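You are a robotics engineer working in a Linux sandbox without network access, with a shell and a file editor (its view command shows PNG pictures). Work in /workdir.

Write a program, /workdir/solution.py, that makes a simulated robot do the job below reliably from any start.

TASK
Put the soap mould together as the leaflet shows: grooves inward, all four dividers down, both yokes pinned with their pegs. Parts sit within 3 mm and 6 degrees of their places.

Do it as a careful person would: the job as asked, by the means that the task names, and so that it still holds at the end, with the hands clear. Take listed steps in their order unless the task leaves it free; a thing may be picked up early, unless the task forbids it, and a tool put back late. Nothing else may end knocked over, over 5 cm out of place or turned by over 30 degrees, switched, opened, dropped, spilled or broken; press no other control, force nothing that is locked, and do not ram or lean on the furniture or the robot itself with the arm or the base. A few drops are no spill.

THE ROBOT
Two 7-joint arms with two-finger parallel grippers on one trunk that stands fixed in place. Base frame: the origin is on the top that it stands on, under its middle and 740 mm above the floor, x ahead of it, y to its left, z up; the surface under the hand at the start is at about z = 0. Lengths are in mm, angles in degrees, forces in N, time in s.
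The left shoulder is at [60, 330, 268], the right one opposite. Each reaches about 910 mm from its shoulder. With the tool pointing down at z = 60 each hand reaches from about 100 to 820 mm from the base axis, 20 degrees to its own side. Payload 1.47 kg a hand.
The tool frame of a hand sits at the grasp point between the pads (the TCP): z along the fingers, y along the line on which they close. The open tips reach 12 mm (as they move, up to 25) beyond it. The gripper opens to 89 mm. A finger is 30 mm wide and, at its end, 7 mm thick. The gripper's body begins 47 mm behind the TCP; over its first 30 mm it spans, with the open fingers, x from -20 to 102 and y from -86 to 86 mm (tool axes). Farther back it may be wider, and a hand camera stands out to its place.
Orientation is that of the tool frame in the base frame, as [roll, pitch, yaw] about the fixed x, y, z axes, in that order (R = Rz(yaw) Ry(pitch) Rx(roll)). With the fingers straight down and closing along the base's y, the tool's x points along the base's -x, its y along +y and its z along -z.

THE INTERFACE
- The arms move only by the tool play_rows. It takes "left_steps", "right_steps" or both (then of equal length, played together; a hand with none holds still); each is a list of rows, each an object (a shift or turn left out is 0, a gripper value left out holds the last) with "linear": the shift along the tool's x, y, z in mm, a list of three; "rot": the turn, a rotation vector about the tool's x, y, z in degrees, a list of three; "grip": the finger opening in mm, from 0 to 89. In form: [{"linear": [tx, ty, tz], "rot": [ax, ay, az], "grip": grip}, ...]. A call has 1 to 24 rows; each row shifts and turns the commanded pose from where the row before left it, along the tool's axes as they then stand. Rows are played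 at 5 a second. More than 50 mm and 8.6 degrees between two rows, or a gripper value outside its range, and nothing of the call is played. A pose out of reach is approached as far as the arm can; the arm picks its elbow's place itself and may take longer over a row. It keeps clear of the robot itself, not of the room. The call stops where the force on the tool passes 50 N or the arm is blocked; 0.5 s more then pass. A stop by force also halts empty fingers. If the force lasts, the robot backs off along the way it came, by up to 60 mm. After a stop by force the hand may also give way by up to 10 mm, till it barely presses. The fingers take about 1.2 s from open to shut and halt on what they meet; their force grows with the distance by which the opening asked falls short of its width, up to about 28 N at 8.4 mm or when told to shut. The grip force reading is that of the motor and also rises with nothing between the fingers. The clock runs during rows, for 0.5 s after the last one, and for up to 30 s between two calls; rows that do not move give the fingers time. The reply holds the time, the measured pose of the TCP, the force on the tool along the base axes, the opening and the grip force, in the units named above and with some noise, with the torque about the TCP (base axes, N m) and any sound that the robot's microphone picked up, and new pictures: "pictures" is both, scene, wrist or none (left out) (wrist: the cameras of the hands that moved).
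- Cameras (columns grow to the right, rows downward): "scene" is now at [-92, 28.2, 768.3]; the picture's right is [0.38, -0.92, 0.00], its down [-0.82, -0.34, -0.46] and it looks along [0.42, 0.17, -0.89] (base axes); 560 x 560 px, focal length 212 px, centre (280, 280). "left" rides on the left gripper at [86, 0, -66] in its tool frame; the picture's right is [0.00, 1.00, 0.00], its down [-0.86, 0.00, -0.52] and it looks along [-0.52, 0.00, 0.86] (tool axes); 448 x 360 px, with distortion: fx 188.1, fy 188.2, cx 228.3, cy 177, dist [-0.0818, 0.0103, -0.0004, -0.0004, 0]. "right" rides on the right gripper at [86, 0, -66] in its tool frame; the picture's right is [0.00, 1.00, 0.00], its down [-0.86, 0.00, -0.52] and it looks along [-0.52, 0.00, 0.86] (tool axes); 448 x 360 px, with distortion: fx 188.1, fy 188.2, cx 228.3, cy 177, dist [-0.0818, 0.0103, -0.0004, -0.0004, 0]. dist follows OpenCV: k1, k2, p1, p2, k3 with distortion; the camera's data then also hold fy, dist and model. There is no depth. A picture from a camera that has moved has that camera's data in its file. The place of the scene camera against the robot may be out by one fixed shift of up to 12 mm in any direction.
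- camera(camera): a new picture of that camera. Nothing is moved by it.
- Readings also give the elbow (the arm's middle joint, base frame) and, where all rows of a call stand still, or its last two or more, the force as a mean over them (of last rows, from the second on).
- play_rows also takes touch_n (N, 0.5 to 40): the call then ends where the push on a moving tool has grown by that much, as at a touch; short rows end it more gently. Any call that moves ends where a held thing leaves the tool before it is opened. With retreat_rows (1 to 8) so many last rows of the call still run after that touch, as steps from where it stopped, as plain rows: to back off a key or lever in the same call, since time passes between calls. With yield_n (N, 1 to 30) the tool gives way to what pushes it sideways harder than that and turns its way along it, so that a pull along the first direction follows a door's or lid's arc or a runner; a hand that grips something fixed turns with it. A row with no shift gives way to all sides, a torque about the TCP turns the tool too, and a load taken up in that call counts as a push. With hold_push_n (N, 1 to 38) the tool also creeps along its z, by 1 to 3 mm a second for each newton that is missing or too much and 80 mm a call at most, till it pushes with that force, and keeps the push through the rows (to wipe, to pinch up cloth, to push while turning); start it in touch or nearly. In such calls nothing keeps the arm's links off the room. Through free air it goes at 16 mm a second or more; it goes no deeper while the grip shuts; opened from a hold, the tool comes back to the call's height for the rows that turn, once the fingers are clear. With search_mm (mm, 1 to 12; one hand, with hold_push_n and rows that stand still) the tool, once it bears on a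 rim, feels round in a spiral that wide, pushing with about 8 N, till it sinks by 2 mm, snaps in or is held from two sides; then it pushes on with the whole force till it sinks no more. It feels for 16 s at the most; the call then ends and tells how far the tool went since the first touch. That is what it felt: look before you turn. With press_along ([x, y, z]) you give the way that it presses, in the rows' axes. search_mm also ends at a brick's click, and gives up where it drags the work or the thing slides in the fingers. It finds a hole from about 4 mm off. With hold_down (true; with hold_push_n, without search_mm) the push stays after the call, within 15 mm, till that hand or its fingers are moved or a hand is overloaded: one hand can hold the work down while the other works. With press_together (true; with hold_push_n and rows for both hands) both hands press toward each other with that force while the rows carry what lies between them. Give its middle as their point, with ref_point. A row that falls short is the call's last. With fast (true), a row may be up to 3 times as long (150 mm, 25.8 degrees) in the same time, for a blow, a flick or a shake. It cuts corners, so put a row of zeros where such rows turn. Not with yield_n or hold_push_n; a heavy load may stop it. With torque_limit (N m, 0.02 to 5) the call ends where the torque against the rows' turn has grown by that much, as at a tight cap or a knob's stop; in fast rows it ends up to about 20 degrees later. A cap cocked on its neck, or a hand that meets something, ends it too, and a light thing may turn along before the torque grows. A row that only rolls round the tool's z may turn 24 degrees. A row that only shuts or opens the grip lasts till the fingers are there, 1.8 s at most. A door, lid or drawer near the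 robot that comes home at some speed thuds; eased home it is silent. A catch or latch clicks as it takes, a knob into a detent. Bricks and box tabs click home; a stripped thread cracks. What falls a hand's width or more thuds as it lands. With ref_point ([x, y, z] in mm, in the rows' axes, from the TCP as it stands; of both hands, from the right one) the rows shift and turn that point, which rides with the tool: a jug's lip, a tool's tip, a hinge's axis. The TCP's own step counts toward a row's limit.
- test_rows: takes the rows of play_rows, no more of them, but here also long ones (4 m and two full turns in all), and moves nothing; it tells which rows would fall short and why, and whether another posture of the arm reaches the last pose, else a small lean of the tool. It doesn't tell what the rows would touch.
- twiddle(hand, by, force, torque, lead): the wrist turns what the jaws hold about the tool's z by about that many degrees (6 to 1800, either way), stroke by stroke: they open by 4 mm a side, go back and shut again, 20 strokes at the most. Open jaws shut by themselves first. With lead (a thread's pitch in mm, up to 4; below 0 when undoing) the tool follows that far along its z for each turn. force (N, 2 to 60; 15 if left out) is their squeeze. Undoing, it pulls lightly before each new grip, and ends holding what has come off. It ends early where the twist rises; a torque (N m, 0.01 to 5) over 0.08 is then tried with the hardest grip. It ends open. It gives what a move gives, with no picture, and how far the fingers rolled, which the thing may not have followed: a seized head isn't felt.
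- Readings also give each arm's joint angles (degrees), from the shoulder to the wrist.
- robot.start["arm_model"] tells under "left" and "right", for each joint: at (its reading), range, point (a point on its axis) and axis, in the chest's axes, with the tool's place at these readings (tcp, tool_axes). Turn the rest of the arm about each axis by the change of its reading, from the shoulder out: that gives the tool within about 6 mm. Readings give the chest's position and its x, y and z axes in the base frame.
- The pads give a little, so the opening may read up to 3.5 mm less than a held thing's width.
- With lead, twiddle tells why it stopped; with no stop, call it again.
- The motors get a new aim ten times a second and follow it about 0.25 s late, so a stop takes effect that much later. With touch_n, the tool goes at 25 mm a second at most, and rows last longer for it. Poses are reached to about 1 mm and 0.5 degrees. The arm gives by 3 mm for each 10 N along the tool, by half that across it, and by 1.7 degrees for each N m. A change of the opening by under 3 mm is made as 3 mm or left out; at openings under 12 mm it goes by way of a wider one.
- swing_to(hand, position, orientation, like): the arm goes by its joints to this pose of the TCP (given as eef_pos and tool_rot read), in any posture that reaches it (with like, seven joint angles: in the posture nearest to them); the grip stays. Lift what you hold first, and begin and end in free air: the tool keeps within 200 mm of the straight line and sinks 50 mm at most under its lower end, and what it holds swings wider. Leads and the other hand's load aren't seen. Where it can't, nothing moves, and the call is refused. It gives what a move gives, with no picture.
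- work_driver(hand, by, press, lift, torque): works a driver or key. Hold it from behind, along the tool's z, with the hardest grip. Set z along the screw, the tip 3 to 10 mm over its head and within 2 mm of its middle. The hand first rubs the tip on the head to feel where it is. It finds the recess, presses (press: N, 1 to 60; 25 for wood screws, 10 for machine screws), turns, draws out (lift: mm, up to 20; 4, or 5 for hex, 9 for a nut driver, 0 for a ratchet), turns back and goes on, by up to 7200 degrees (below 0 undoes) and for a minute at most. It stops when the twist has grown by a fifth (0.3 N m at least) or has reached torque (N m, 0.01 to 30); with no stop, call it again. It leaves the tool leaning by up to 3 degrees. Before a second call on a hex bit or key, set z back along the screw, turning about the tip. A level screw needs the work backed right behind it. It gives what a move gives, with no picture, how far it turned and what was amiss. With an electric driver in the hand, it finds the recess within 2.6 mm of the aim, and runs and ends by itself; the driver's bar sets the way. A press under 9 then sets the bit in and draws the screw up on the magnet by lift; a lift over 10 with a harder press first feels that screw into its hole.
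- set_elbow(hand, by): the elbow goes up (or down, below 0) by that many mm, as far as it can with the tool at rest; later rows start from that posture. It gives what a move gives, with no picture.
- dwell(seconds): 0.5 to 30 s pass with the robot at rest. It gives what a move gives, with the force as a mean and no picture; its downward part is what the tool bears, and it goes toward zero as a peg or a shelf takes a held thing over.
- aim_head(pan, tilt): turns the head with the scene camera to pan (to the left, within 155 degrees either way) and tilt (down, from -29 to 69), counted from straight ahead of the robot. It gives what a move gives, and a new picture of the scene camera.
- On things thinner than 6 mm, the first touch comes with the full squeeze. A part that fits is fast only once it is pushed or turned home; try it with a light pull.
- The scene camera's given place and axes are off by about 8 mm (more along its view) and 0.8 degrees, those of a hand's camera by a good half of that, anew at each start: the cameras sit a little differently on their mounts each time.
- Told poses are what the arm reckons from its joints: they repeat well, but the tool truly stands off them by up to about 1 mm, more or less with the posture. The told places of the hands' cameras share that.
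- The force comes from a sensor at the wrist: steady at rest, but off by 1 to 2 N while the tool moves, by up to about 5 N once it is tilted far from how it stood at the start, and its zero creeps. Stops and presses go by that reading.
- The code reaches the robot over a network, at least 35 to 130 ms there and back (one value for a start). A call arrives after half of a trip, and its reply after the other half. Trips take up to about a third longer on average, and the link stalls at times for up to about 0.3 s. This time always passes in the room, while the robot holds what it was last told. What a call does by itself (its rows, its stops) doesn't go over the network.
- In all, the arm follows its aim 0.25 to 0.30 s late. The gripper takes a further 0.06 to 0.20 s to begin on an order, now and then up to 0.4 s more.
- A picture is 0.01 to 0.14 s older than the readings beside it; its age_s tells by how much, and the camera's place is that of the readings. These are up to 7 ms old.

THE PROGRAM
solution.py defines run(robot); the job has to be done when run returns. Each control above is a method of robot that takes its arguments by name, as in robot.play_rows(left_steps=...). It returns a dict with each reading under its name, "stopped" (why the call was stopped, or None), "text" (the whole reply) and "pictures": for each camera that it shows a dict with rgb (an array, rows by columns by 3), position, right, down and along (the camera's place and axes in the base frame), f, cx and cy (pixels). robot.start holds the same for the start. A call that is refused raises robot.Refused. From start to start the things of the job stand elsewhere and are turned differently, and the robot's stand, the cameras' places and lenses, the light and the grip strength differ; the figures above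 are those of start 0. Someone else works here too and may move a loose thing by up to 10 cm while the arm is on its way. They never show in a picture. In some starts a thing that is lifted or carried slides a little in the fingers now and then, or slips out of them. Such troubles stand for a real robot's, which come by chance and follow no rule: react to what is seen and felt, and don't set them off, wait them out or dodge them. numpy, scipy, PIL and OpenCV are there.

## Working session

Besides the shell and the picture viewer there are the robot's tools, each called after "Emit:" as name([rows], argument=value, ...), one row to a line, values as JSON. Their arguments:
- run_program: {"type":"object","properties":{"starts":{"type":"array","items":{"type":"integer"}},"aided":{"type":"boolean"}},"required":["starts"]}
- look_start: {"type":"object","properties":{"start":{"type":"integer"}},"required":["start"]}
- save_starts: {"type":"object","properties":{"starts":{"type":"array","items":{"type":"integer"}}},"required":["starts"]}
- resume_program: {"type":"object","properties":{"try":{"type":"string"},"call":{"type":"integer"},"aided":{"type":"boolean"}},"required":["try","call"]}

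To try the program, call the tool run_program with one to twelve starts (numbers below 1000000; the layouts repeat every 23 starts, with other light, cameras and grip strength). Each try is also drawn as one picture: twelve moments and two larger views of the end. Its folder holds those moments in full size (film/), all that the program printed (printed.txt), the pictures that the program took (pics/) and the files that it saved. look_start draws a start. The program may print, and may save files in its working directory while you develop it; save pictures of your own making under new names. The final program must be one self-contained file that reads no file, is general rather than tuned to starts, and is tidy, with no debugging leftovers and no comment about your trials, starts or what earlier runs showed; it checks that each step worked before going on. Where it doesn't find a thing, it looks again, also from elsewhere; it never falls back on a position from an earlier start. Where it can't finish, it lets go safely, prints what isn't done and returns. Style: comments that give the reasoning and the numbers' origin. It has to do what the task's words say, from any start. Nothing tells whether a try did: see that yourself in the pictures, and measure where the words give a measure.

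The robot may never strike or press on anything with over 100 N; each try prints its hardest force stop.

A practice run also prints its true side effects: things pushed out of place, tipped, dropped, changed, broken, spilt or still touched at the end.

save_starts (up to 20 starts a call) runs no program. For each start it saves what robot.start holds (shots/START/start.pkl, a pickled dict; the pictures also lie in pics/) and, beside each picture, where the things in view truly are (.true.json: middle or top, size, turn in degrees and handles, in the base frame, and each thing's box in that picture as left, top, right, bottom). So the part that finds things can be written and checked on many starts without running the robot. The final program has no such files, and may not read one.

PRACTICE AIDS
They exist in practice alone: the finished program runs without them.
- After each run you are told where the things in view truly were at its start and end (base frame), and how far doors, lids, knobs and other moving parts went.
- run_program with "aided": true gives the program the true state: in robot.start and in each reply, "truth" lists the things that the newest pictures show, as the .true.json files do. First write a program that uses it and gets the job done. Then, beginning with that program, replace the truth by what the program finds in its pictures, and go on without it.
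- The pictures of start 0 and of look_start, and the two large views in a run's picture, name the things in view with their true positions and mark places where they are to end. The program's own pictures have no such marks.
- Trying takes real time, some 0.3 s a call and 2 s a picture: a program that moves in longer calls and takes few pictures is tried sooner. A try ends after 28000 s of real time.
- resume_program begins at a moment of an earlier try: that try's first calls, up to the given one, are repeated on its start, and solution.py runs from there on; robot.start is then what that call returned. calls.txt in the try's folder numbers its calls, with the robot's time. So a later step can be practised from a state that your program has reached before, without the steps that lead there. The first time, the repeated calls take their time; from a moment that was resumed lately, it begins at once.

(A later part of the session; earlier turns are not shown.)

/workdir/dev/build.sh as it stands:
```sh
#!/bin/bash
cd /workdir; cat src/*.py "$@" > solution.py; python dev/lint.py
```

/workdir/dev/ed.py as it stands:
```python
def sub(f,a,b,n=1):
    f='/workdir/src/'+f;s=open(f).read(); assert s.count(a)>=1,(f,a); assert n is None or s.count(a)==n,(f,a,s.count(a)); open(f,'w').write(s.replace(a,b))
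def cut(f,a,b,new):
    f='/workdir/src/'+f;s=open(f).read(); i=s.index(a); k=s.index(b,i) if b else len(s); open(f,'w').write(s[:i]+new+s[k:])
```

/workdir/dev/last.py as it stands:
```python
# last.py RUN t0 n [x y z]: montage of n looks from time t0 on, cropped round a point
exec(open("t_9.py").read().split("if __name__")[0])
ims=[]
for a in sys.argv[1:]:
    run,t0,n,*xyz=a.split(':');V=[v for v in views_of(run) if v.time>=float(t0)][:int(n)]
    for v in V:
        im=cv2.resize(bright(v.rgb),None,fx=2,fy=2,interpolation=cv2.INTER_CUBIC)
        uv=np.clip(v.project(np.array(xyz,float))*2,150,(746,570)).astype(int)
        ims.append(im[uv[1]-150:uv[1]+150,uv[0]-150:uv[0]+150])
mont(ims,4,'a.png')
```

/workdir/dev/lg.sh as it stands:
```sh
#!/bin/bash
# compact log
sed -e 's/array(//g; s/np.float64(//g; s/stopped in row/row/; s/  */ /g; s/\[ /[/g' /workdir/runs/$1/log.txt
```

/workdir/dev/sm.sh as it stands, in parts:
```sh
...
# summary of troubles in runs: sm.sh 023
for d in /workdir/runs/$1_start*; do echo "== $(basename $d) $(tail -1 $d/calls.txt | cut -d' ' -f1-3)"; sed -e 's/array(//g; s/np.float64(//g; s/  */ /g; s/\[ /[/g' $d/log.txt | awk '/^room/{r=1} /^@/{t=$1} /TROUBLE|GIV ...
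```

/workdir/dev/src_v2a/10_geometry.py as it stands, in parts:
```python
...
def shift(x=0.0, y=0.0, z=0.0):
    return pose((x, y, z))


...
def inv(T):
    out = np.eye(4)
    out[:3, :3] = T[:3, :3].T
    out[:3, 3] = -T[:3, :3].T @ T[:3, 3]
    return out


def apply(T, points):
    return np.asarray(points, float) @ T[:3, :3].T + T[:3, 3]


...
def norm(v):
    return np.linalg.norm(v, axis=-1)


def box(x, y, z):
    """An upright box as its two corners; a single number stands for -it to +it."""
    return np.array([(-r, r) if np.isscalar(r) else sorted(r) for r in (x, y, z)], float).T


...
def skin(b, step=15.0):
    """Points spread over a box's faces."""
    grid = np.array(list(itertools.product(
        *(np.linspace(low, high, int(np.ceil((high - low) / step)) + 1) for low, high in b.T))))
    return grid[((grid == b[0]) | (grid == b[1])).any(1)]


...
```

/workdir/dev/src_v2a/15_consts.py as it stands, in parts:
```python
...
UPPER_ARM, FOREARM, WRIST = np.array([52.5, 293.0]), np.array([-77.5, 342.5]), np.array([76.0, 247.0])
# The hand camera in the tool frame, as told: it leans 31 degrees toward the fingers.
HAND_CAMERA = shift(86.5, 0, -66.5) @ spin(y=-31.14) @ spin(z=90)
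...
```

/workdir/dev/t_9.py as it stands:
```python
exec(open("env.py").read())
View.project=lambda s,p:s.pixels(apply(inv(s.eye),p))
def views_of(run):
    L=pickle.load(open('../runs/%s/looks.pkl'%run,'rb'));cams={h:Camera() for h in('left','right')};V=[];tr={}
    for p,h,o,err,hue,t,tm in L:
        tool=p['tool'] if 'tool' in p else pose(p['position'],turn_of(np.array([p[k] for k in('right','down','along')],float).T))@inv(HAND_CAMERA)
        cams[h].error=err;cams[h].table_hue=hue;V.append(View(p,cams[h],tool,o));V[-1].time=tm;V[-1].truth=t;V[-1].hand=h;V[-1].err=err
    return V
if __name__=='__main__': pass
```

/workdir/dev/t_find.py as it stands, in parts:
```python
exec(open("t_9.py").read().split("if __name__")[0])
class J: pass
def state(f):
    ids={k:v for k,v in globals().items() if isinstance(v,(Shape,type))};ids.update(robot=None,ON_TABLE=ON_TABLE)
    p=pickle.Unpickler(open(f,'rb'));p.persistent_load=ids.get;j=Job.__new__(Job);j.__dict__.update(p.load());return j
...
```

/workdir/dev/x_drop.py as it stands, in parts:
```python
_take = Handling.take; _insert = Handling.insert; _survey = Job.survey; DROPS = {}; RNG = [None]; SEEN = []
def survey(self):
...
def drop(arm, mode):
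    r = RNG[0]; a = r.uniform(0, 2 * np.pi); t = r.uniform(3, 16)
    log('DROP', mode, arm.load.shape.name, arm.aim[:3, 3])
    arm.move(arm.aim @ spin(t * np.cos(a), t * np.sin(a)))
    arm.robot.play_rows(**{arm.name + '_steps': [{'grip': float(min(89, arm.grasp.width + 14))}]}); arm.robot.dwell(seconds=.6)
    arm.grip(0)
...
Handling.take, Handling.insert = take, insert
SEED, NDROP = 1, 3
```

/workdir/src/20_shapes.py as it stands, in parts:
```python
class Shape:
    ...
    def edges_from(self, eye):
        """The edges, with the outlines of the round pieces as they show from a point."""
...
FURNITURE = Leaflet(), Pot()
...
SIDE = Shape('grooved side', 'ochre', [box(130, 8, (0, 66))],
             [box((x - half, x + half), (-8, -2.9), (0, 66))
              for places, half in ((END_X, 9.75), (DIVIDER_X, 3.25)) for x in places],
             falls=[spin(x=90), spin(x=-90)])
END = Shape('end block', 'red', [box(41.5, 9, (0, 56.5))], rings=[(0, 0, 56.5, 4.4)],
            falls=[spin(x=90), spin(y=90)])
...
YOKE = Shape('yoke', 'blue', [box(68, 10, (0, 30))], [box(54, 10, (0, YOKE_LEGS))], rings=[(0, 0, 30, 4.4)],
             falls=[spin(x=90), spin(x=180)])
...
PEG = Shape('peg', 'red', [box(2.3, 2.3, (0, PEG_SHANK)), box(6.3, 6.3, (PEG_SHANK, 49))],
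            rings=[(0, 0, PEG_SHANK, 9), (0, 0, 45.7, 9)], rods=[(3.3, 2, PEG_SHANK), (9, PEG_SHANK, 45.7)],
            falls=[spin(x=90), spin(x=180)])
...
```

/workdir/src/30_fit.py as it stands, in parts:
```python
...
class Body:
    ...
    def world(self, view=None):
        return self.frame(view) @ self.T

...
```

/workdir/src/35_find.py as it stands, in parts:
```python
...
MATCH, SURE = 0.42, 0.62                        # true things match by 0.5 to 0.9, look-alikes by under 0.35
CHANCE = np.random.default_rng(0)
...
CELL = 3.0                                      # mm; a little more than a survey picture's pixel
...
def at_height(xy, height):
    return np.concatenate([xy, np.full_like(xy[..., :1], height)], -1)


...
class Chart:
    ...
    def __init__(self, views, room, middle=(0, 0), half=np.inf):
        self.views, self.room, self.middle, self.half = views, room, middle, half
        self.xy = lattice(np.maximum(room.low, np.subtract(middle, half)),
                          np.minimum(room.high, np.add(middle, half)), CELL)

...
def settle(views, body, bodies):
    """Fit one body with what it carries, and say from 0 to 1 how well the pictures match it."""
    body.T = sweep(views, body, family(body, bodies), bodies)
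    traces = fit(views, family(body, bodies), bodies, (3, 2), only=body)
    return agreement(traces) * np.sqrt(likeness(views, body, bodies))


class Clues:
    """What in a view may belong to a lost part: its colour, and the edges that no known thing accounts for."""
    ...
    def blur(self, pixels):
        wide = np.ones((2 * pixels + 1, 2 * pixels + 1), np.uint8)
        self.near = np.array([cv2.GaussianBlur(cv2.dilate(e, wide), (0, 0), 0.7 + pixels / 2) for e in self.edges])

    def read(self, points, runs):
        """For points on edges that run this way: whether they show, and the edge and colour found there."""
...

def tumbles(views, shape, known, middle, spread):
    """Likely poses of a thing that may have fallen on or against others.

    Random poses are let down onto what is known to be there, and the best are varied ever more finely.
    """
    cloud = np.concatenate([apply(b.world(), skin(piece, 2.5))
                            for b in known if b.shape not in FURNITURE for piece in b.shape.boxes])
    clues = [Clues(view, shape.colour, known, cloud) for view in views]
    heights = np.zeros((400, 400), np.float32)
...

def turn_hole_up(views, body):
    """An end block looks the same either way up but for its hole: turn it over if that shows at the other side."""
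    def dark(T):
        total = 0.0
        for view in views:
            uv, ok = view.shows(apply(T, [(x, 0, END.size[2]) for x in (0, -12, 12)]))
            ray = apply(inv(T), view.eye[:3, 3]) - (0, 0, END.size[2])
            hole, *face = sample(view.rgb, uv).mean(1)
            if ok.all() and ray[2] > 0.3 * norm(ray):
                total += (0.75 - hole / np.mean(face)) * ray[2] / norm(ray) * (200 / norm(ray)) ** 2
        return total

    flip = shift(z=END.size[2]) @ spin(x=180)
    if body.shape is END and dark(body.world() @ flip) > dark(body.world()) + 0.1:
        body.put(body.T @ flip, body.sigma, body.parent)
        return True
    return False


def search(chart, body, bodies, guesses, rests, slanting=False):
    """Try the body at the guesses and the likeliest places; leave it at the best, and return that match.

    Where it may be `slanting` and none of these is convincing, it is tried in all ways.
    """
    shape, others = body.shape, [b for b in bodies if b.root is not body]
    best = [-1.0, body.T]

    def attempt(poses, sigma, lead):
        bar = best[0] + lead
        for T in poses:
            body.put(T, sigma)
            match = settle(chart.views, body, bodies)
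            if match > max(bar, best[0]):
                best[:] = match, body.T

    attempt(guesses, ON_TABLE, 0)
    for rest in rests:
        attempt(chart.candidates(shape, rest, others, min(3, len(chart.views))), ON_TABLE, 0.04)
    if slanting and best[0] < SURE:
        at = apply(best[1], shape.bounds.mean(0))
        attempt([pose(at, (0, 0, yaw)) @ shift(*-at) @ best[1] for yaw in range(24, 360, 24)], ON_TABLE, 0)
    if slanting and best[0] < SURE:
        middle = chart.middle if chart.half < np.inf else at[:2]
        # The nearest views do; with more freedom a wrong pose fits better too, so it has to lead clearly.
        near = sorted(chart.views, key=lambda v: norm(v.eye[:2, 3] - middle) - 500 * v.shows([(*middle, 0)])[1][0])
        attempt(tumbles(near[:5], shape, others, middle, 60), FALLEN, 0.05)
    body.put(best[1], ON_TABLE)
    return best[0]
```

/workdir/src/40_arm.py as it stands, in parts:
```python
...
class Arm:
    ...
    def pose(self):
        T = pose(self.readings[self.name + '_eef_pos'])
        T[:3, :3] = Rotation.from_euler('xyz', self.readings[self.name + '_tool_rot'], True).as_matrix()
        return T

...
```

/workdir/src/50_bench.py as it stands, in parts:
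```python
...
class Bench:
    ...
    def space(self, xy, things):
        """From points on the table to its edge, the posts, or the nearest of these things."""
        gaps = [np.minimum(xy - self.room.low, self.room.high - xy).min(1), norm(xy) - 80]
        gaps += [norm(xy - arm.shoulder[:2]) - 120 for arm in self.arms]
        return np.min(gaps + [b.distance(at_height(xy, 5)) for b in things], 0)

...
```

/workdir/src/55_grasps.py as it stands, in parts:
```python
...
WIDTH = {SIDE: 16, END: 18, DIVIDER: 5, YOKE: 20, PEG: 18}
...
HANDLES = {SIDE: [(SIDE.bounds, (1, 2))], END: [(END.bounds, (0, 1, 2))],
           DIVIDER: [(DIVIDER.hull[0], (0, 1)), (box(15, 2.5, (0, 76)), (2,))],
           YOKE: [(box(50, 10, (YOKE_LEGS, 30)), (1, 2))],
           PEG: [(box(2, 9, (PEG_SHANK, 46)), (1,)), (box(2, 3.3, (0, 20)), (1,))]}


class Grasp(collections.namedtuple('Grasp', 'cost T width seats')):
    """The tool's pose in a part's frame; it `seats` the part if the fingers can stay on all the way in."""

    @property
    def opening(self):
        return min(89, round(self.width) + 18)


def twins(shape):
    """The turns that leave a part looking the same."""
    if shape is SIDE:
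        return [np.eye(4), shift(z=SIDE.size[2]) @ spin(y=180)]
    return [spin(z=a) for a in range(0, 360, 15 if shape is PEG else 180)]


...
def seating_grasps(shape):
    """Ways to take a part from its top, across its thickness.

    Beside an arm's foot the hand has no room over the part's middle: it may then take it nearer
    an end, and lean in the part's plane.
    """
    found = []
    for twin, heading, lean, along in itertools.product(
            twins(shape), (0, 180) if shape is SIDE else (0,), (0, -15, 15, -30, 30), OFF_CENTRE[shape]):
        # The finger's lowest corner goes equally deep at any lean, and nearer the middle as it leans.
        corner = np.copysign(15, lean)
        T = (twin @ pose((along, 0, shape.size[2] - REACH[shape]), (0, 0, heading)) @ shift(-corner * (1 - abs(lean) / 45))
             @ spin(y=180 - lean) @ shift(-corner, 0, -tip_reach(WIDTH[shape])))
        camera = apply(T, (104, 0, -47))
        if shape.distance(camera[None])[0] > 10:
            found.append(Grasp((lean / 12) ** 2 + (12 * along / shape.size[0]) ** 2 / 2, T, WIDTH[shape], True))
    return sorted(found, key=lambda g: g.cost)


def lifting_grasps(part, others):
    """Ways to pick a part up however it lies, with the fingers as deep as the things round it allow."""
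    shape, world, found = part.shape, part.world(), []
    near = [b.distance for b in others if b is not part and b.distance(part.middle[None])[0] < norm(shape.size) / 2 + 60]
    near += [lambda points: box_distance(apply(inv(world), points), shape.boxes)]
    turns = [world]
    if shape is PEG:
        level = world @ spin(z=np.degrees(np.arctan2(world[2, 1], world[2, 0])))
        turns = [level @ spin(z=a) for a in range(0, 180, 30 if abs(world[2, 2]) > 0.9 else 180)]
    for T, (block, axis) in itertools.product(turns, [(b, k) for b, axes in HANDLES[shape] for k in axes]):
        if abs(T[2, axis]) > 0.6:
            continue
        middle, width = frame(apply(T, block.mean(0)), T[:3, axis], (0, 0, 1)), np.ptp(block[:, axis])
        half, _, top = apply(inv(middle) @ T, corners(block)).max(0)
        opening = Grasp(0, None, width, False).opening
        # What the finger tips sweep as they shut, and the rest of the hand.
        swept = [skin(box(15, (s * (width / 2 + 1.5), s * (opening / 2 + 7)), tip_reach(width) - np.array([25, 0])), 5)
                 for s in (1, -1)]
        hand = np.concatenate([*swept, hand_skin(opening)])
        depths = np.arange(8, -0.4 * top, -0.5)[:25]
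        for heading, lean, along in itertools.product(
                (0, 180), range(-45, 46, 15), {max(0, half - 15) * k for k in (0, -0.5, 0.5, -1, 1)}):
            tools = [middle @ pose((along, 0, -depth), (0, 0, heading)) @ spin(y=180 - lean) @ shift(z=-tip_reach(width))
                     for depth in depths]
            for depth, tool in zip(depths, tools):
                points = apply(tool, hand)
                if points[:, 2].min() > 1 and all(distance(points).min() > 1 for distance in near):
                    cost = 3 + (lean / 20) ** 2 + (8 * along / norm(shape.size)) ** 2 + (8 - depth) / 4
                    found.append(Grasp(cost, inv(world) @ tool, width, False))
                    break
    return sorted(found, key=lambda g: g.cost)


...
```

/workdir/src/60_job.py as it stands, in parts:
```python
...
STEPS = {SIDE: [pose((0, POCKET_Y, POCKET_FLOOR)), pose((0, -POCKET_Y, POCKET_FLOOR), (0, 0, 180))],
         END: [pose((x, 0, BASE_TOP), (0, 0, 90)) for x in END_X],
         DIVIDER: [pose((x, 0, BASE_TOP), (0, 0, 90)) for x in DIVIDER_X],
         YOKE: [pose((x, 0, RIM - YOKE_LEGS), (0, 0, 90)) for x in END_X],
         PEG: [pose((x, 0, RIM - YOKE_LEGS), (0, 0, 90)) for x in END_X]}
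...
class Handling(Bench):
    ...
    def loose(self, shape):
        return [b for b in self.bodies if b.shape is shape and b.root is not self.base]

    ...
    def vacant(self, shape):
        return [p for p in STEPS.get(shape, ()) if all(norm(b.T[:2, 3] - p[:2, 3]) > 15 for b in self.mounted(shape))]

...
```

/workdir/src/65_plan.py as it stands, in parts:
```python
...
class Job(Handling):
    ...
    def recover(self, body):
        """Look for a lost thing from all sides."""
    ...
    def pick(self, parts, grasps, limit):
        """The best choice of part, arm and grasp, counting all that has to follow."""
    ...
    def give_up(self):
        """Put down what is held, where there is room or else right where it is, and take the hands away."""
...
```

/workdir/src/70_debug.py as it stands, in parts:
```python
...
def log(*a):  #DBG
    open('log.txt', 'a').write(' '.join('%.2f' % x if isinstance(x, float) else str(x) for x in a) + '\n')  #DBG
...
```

View /workdir/dev/a.png

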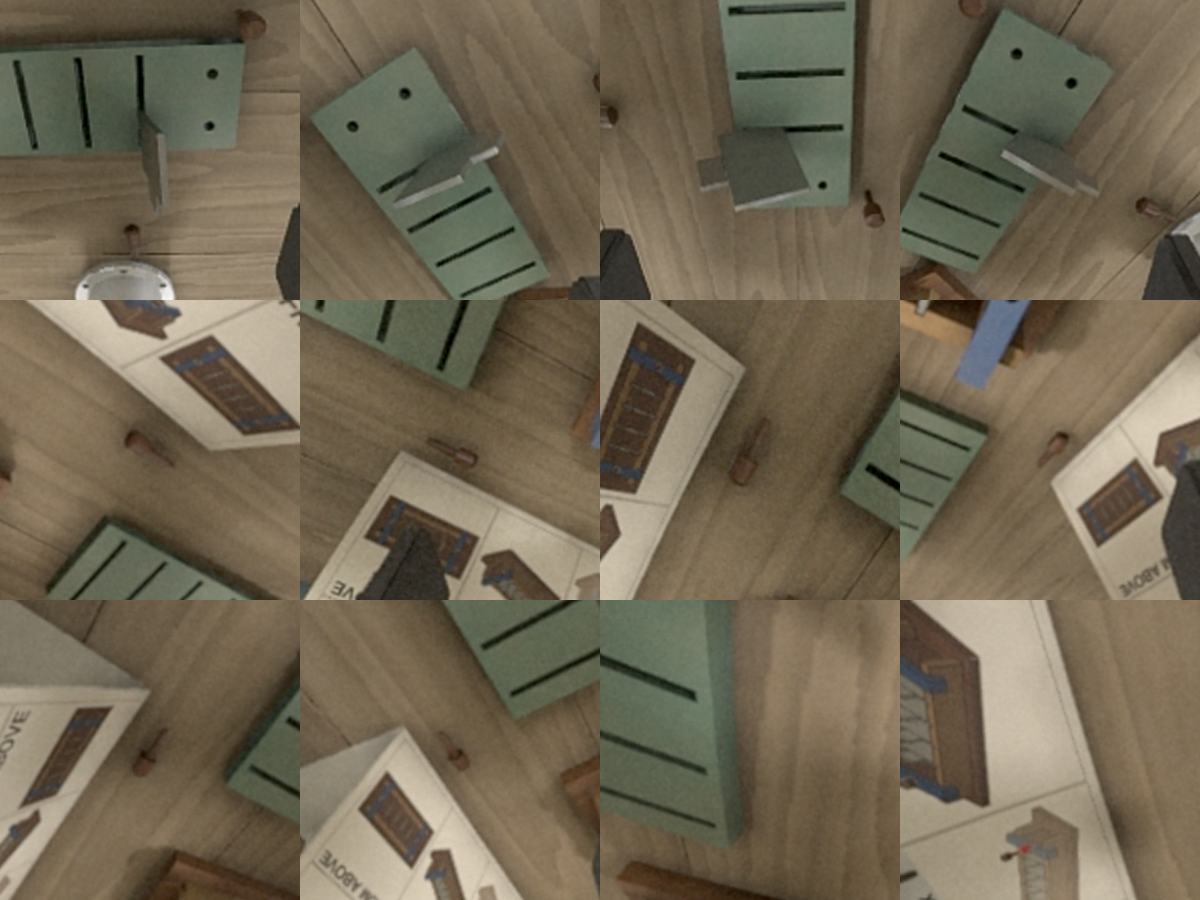

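```bash
cd /workdir && python - <<'E'
exec(open('dev/ed.py').read())
cut('35_find.py','def tumbles','def turn_hole_up','''def tumbles(views, shape, known, was):
    """Likely poses of a thing that fell from the pose `was`, and may have come to rest on or against others.

    Random poses are let down onto what is known to be there, and the best are varied ever more finely.
    """
    centre = shape.bounds.mean(0)
    middle = apply(was, centre)[:2]
    cloud = np.concatenate([apply(b.world(), skin(piece, 2.5))
                            for b in known if b.shape not in FURNITURE for piece in b.shape.boxes])
    clues = [Clues(view, shape.colour, known, cloud) for view in views]
    heights = np.zeros((400, 400), np.float32)
    cell = lambda p: tuple(np.clip((p[..., k] - middle[k]) / CELL + 200, 0, 399).astype(int) for k in (0, 1))
    np.maximum.at(heights, cell(cloud), cloud[:, 2])
    # Points spread evenly along the edges, and a few inside the thing.
    edges = shape.edges_from((0, 500, 0)) - centre
    runs = edges[:, 1] - edges[:, 0]
    steps = np.interp((np.arange(40) + 0.5) / 40, np.r_[0, np.cumsum(norm(runs))] / norm(runs).sum(), range(len(runs) + 1))
    rim, runs = edges[steps.astype(int), 0] + runs[steps.astype(int)] * (steps % 1)[:, None], runs[steps.astype(int)]
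    bulk = max(shape.boxes, key=lambda b: np.prod(b[1] - b[0])) - centre
    inner = bulk[0] + (bulk[1] - bulk[0]) * np.array(list(itertools.product((0.15, 0.5, 0.85), (0.5,), (0.2, 0.8))))
    points, runs = np.r_[rim, inner].astype(np.float32), np.r_[runs, inner].astype(np.float32)
    feet = (np.concatenate([skin(b, 14) for b in shape.hull]) - centre).astype(np.float32)

    def judge(places, turns):
        """A place is x, y and how far the thing has sunk into a slot too narrow for the map of heights."""
        R = turns.as_matrix().astype(np.float32).transpose(0, 2, 1)
        low = feet @ R + at_height(places[:, :2], 0)[:, None]
        z = np.maximum((heights[cell(low)] - low[..., 2]).max(1) - np.abs(places[:, 2]), -low[..., 2].min(1))
        at = np.c_[places[:, :2], z].astype(np.float32)
        shows, edge, colour = np.array([c.read(points @ R + at[:, None], runs @ R) for c in clues]).swapaxes(0, 1)
        mean = lambda value, part: ((shows * value)[..., part].sum((0, 2))
                                    / (shows[..., part].sum((0, 2)) + 0.2 * shows[:, 0, part].size))
        return at, mean(edge, slice(len(rim))) + 0.4 * mean(colour, slice(len(rim), None))

    # A third of them lie level and a third lean, mostly about their length.
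    count = 30000
    turn = functools.partial(Rotation.from_rotvec, degrees=True)
    rests = Rotation.from_matrix(np.array(shape.rests)[CHANCE.integers(len(shape.rests), size=2 * count), :3, :3])
    leans = turn(CHANCE.normal(0, (30, 10, 0), (2 * count, 3)) * (np.arange(2 * count) % 2)[:, None])
    fallen = turn(np.outer(CHANCE.uniform(0, 360, 2 * count), (0, 0, 1))) * leans * rests
    # The rest are caught right under where they fell, turned in their own plane.
    caught = (Rotation.from_matrix(was[:3, :3]) * turn(CHANCE.normal(0, (10, 0, 5), (count, 3)))
              * turn(np.outer(CHANCE.uniform(0, 360, count), (0, 1, 0))))
    under = np.c_[(CHANCE.normal(0, (25, 10, 0), (count, 3)) @ was[:3, :3].T)[:, :2], CHANCE.uniform(0, 15, count)]
    places = np.r_[CHANCE.normal(0, (60, 60, 0), (2 * count, 3)), under] + (*middle, 0)
    turns = Rotation.concatenate([fallen, caught])
    for pixels, keep in ((3, 600), (2, 200), (2, 80), (1, 30), (1, 12), (0, 6)):
        for c in clues:
            c.blur(pixels)
        at, score = map(np.concatenate, zip(*(judge(places[k:k + 3000], turns[k:k + 3000])
                                              for k in range(0, len(places), 3000))))
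        # Only the best of each cluster goes on, so that one good guess does not crowd out the others.
        ends = turns.apply(shape.size * (0.5, 0, 0)), turns.apply(shape.size * (0, 0, 0.5))
        best = []
        for k in np.argsort(-score)[:6000]:
            if len(best) < keep and all(norm(at[best] - at[k]) + norm(ends[1][best] - ends[1][k])
                                        + np.minimum(*(norm(ends[0][best] - s * ends[0][k]) for s in (1, -1))) > 14):
                best.append(k)
        found = [pose(at[k], turns[k].as_rotvec(True)) @ shift(*-centre) for k in best]
        again = np.repeat(best, 12000 // keep if keep > 50 else 200)
        size = (0.7 + pixels) * CHANCE.uniform(0, 1.6, (len(again), 1))
        places = places[again] + size * CHANCE.normal(0, (1, 1, 0.4), (len(again), 3))
        turns = turns[again] * turn(size * CHANCE.normal(0, 90 / shape.size[[2, 0, 0]].clip(40), (len(again), 3)))
    return found


''')
sub('35_find.py','''            match = settle(chart.views, body, bodies)
''','''            # The robot's own feet have the grey and the straight edges of a divider.
            match = settle(chart.views, body, bodies) * (norm(POSTS - body.middle[:2]).min() > 70)
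''')
sub('35_find.py','''        middle = chart.middle if chart.half < np.inf else at[:2]
''','''        was = guesses[0] if chart.half < np.inf else best[1]
        middle = apply(was, shape.bounds.mean(0))[:2]
''')
sub('35_find.py','tumbles(near[:5], shape, others, middle, 60)','tumbles(near[:5], shape, others, was)')
sub('35_find.py','self.views, self.room, self.middle, self.half = views, room, middle, half','self.views, self.room, self.half = views, room, half')
sub('15_consts.py','''# The hand camera in''','''POSTS = np.array([(0, 0), (60, 330), (60, -330)])    # where the mast and the arms stand on the table
# The hand camera in''')
sub('50_bench.py','''.min(1), norm(xy) - 80]
        gaps += [norm(xy - arm.shoulder[:2]) - 120 for arm in self.arms]
''','''.min(1), cdist(xy, POSTS).min(1) - 110]
''')
sub('55_grasps.py','(box(2, 3.3, (0, 20)), (1,))]}','(box(2, 3.3, (0, 20)), (1,)), (box(2, 2, (0, 49)), (2,))]}')
cut('55_grasps.py','class Grasp','def twins','''# The tool's pose in a part's frame, the width between the pads, and how wide they open to get there.
# A grasp `seats` the part if the fingers can stay on all the way into the mould.
Grasp = collections.namedtuple('Grasp', 'cost T width opening seats')


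''')
sub('55_grasps.py','T, WIDTH[shape], True))','T,\n                               WIDTH[shape], WIDTH[shape] + 18, True))')
sub('55_grasps.py','''    for T, (block, axis) in itertools.product(turns, [(b, k) for b, axes in HANDLES[shape] for k in axes]):
''','''    handles = [(block, axis) for block, axes in HANDLES[shape] for axis in axes]
    for T, (block, axis), spare in itertools.product(turns, handles, (18, 7)):
''')
sub('55_grasps.py','''        opening = Grasp(0, None, width, False).opening
''','''        opening = min(89, round(width) + spare)
''')
sub('55_grasps.py','''+ (8 - depth) / 4
                    found.append(Grasp(cost, inv(world) @ tool, width, False))''','''+ (8 - depth) / 4 + 35 / spare
                    found.append(Grasp(cost, inv(world) @ tool, width, opening, False))''')
sub('55_grasps.py','cost = 3 + (lean / 20)','cost = 1 + (lean / 20)')
E
cat > dev/t_rec.py <<'E'
exec(open("t_find.py").read().split("def one")[0])
class Out(Exception): pass
def cases(runs):
    C=[]
    for run in runs:
        txt=open('../runs/%s/log.txt'%run).read().split('\n@')[1:]
        for a,b in zip(txt,txt[1:]):
            if 'slipped' in a: C.append((run,float(b.split()[0])))
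    return C
def one(c):
    run,t=c;j=state('../runs/%s/s%06.1f.pkl'%c);V=[v for v in views_of(run) if v.time>t+.1][:4];V0=list(V)
    for v in V: v.camera=[a for a in j.arms if a.name==v.hand][0].camera
    b=[b for b in j.bodies if b.lost][0];M=[];t0=time.time()
    def look_at(*a):
        if not V: raise Out
        return [V.pop(0)]
    j.look_at=look_at;globals()['log']=lambda *a:M.append(a[2])
    try: j.recover(b)
    except (Out,Trouble): pass
    T=[x for v in V0 for x in v.truth if SH.get(x['name']) is b.shape and all(norm(o.middle-x['centre'])>9 for o in j.resting if o is not b)]
    tr=min(T,key=lambda x:norm(x['centre']-b.middle)) if T else None
    s='%s %.0f %s %.2f err %s tilt %.0f/%s %.0fs'%(run[2:],t,b.shape.name,M[0],tr and round(norm(tr['centre']-b.middle)),np.degrees(np.arccos(b.world()[2,2].clip(-1,1))),tr and tr['tilt'],time.time()-t0)
    if PLAN and M[0]>MATCH:
        t0=time.time();b.lost=False;j.strains.clear();st=j.pick([b],lambda p:seating_grasps(p.shape)+lifting_grasps(p,j.resting),np.inf);s+=' plan %.0f %.0fs'%(st.cost,time.time()-t0)
    return s
PLAN=os.environ.get('PLAN')
if __name__=='__main__':
  from multiprocessing import Pool
  cv2.setNumThreads(0)
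  C=[(a.split(':')[0],float(a.split(':')[1])) for a in sys.argv[1:] if ':' in a]+cases([a for a in sys.argv[1:] if ':' not in a])
  for s in Pool(2).imap(one,C): print(s,flush=True)
E
bash dev/build.sh; cd dev; sed -i 's/^class J: pass/class J: pass\n_G=Grasp\nclass Grasp(_G):\n    def __new__(c,*a): return _G.__new__(c,*(a if len(a)==5 else (*a[:3],a[2]+18,a[3])))/' t_find.py; PLAN=1 OMP_NUM_THREADS=1 python t_rec.py 026_start20 026_start1
```

```text
lint ok
unused: ['HOLDER_FLOOR']
6_start20 168 grooved side 0.85 err 1 tilt 0/0 3s plan 5 3s
6_start20 258 end block 0.72 err 1 tilt 0/0 1s plan 1 1s
6_start20 572 divider 0.85 err 1 tilt 74/73 7s plan 37 6s
6_start1 163 grooved side 0.82 err 1 tilt 90/90 3s plan 43 3s
6_start1 608 yoke 0.93 err 0 tilt 90/90 2s plan 44 36s
6_start1 823 peg 0.57 err 1 tilt 90/90 7s plan 47 26s
```

```bash
cd /workdir
sed -i 's/t = r.uniform(3, 16)/t = r.uniform(0, 10)/; s/^SEED, NDROP = 1, 3/SEED, NDROP = 1, 8/; s/; SEEN = \[\]//' dev/x_drop.py && cat >> dev/x_drop.py <<'E'
_assemble = Job.assemble
def assemble(self):
    import copy
    while True:
        try: return _assemble(self)
        except Trouble as t:
            due = [s for s in STEPS if self.vacant(s)]; log('FAILED', t)
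            if not due or due[0] in (SIDE, END) or self.base.lost or self.holder.lost: raise
            shape = due[0]; self.give_up()
            P = self.loose(shape); part = ([p for p in P if p.lost] or sorted(P, key=lambda p: abs(p.world()[2, 2])))[0]
            if part.lost: self.bodies.remove(part)
            else: part.shape = globals().setdefault('SPARE' + shape.name, copy.copy(shape))
            place = self.vacant(shape)[0]
            for s in (shape, PEG) if shape is YOKE else (shape,): STEPS[s] = [p for p in STEPS[s] if norm(p[:2, 3] - place[:2, 3]) > 1]
Job.assemble = assemble
def count(self): return 12 - sum(len(self.vacant(s)) for s in STEPS)
E
cat > dev/dr.sh <<'E'
#!/bin/bash
# one line per drop: dr.sh NNN
for d in /workdir/runs/$1_start*; do echo "== $(basename $d)"; bash /workdir/dev/lg.sh $(basename $d) | awk '/^room/{r=1} !r{next} /^@/{t=$1}
/^DROP /{if(s)print s; s=t" "$2" "$3":"; next}
/slipped/&&!d[t]++&&index(s,t)==1{next}
/^find/{for(i=2;i<5;i++) if($i~/^-?[01]\.[0-9][0-9]$/){s=s" "substr($2,1,1)$i;break}}
/^plan/&&s{match($0,/'"'"'(take|insert|hand_over|put_down|drag)'"'"'/); s=s" "substr($0,RSTART+1,1)}
/^TROUBLE|^FAILED|^GIVE/{if(!s)s=t; x=$0; sub(/TROUBLE (the )?/,"",x); s=s" <"substr(x,1,42)">"}
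/^ placed/&&s{print s; s=""} END{if(s)print s}'; done
E
bash dev/dr.sh 026; bash dev/build.sh dev/x_drop.py
```

```text
== 026_start1
@135.1 lift grooved: g0.82 t h i
@597.9 way yoke: y0.93 t h i
@812.5 way peg: p0.57 p0.59 t i
@910.7 <GIVE UP no arm can get at the peg>
== 026_start20
@140.4 lift grooved: g0.85 t i
@235.1 lift end: e0.72 t i
@550.7 lift divider: d0.42 d0.34 d0.30 d0.48 t <divider does not show where it was> d0.37 d0.34 d0.32 d0.33 d0.32 d0.33 d0.52 p <GIVE UP no arm can get at the divider>
lint ok
unused: ['HOLDER_FLOOR']
```

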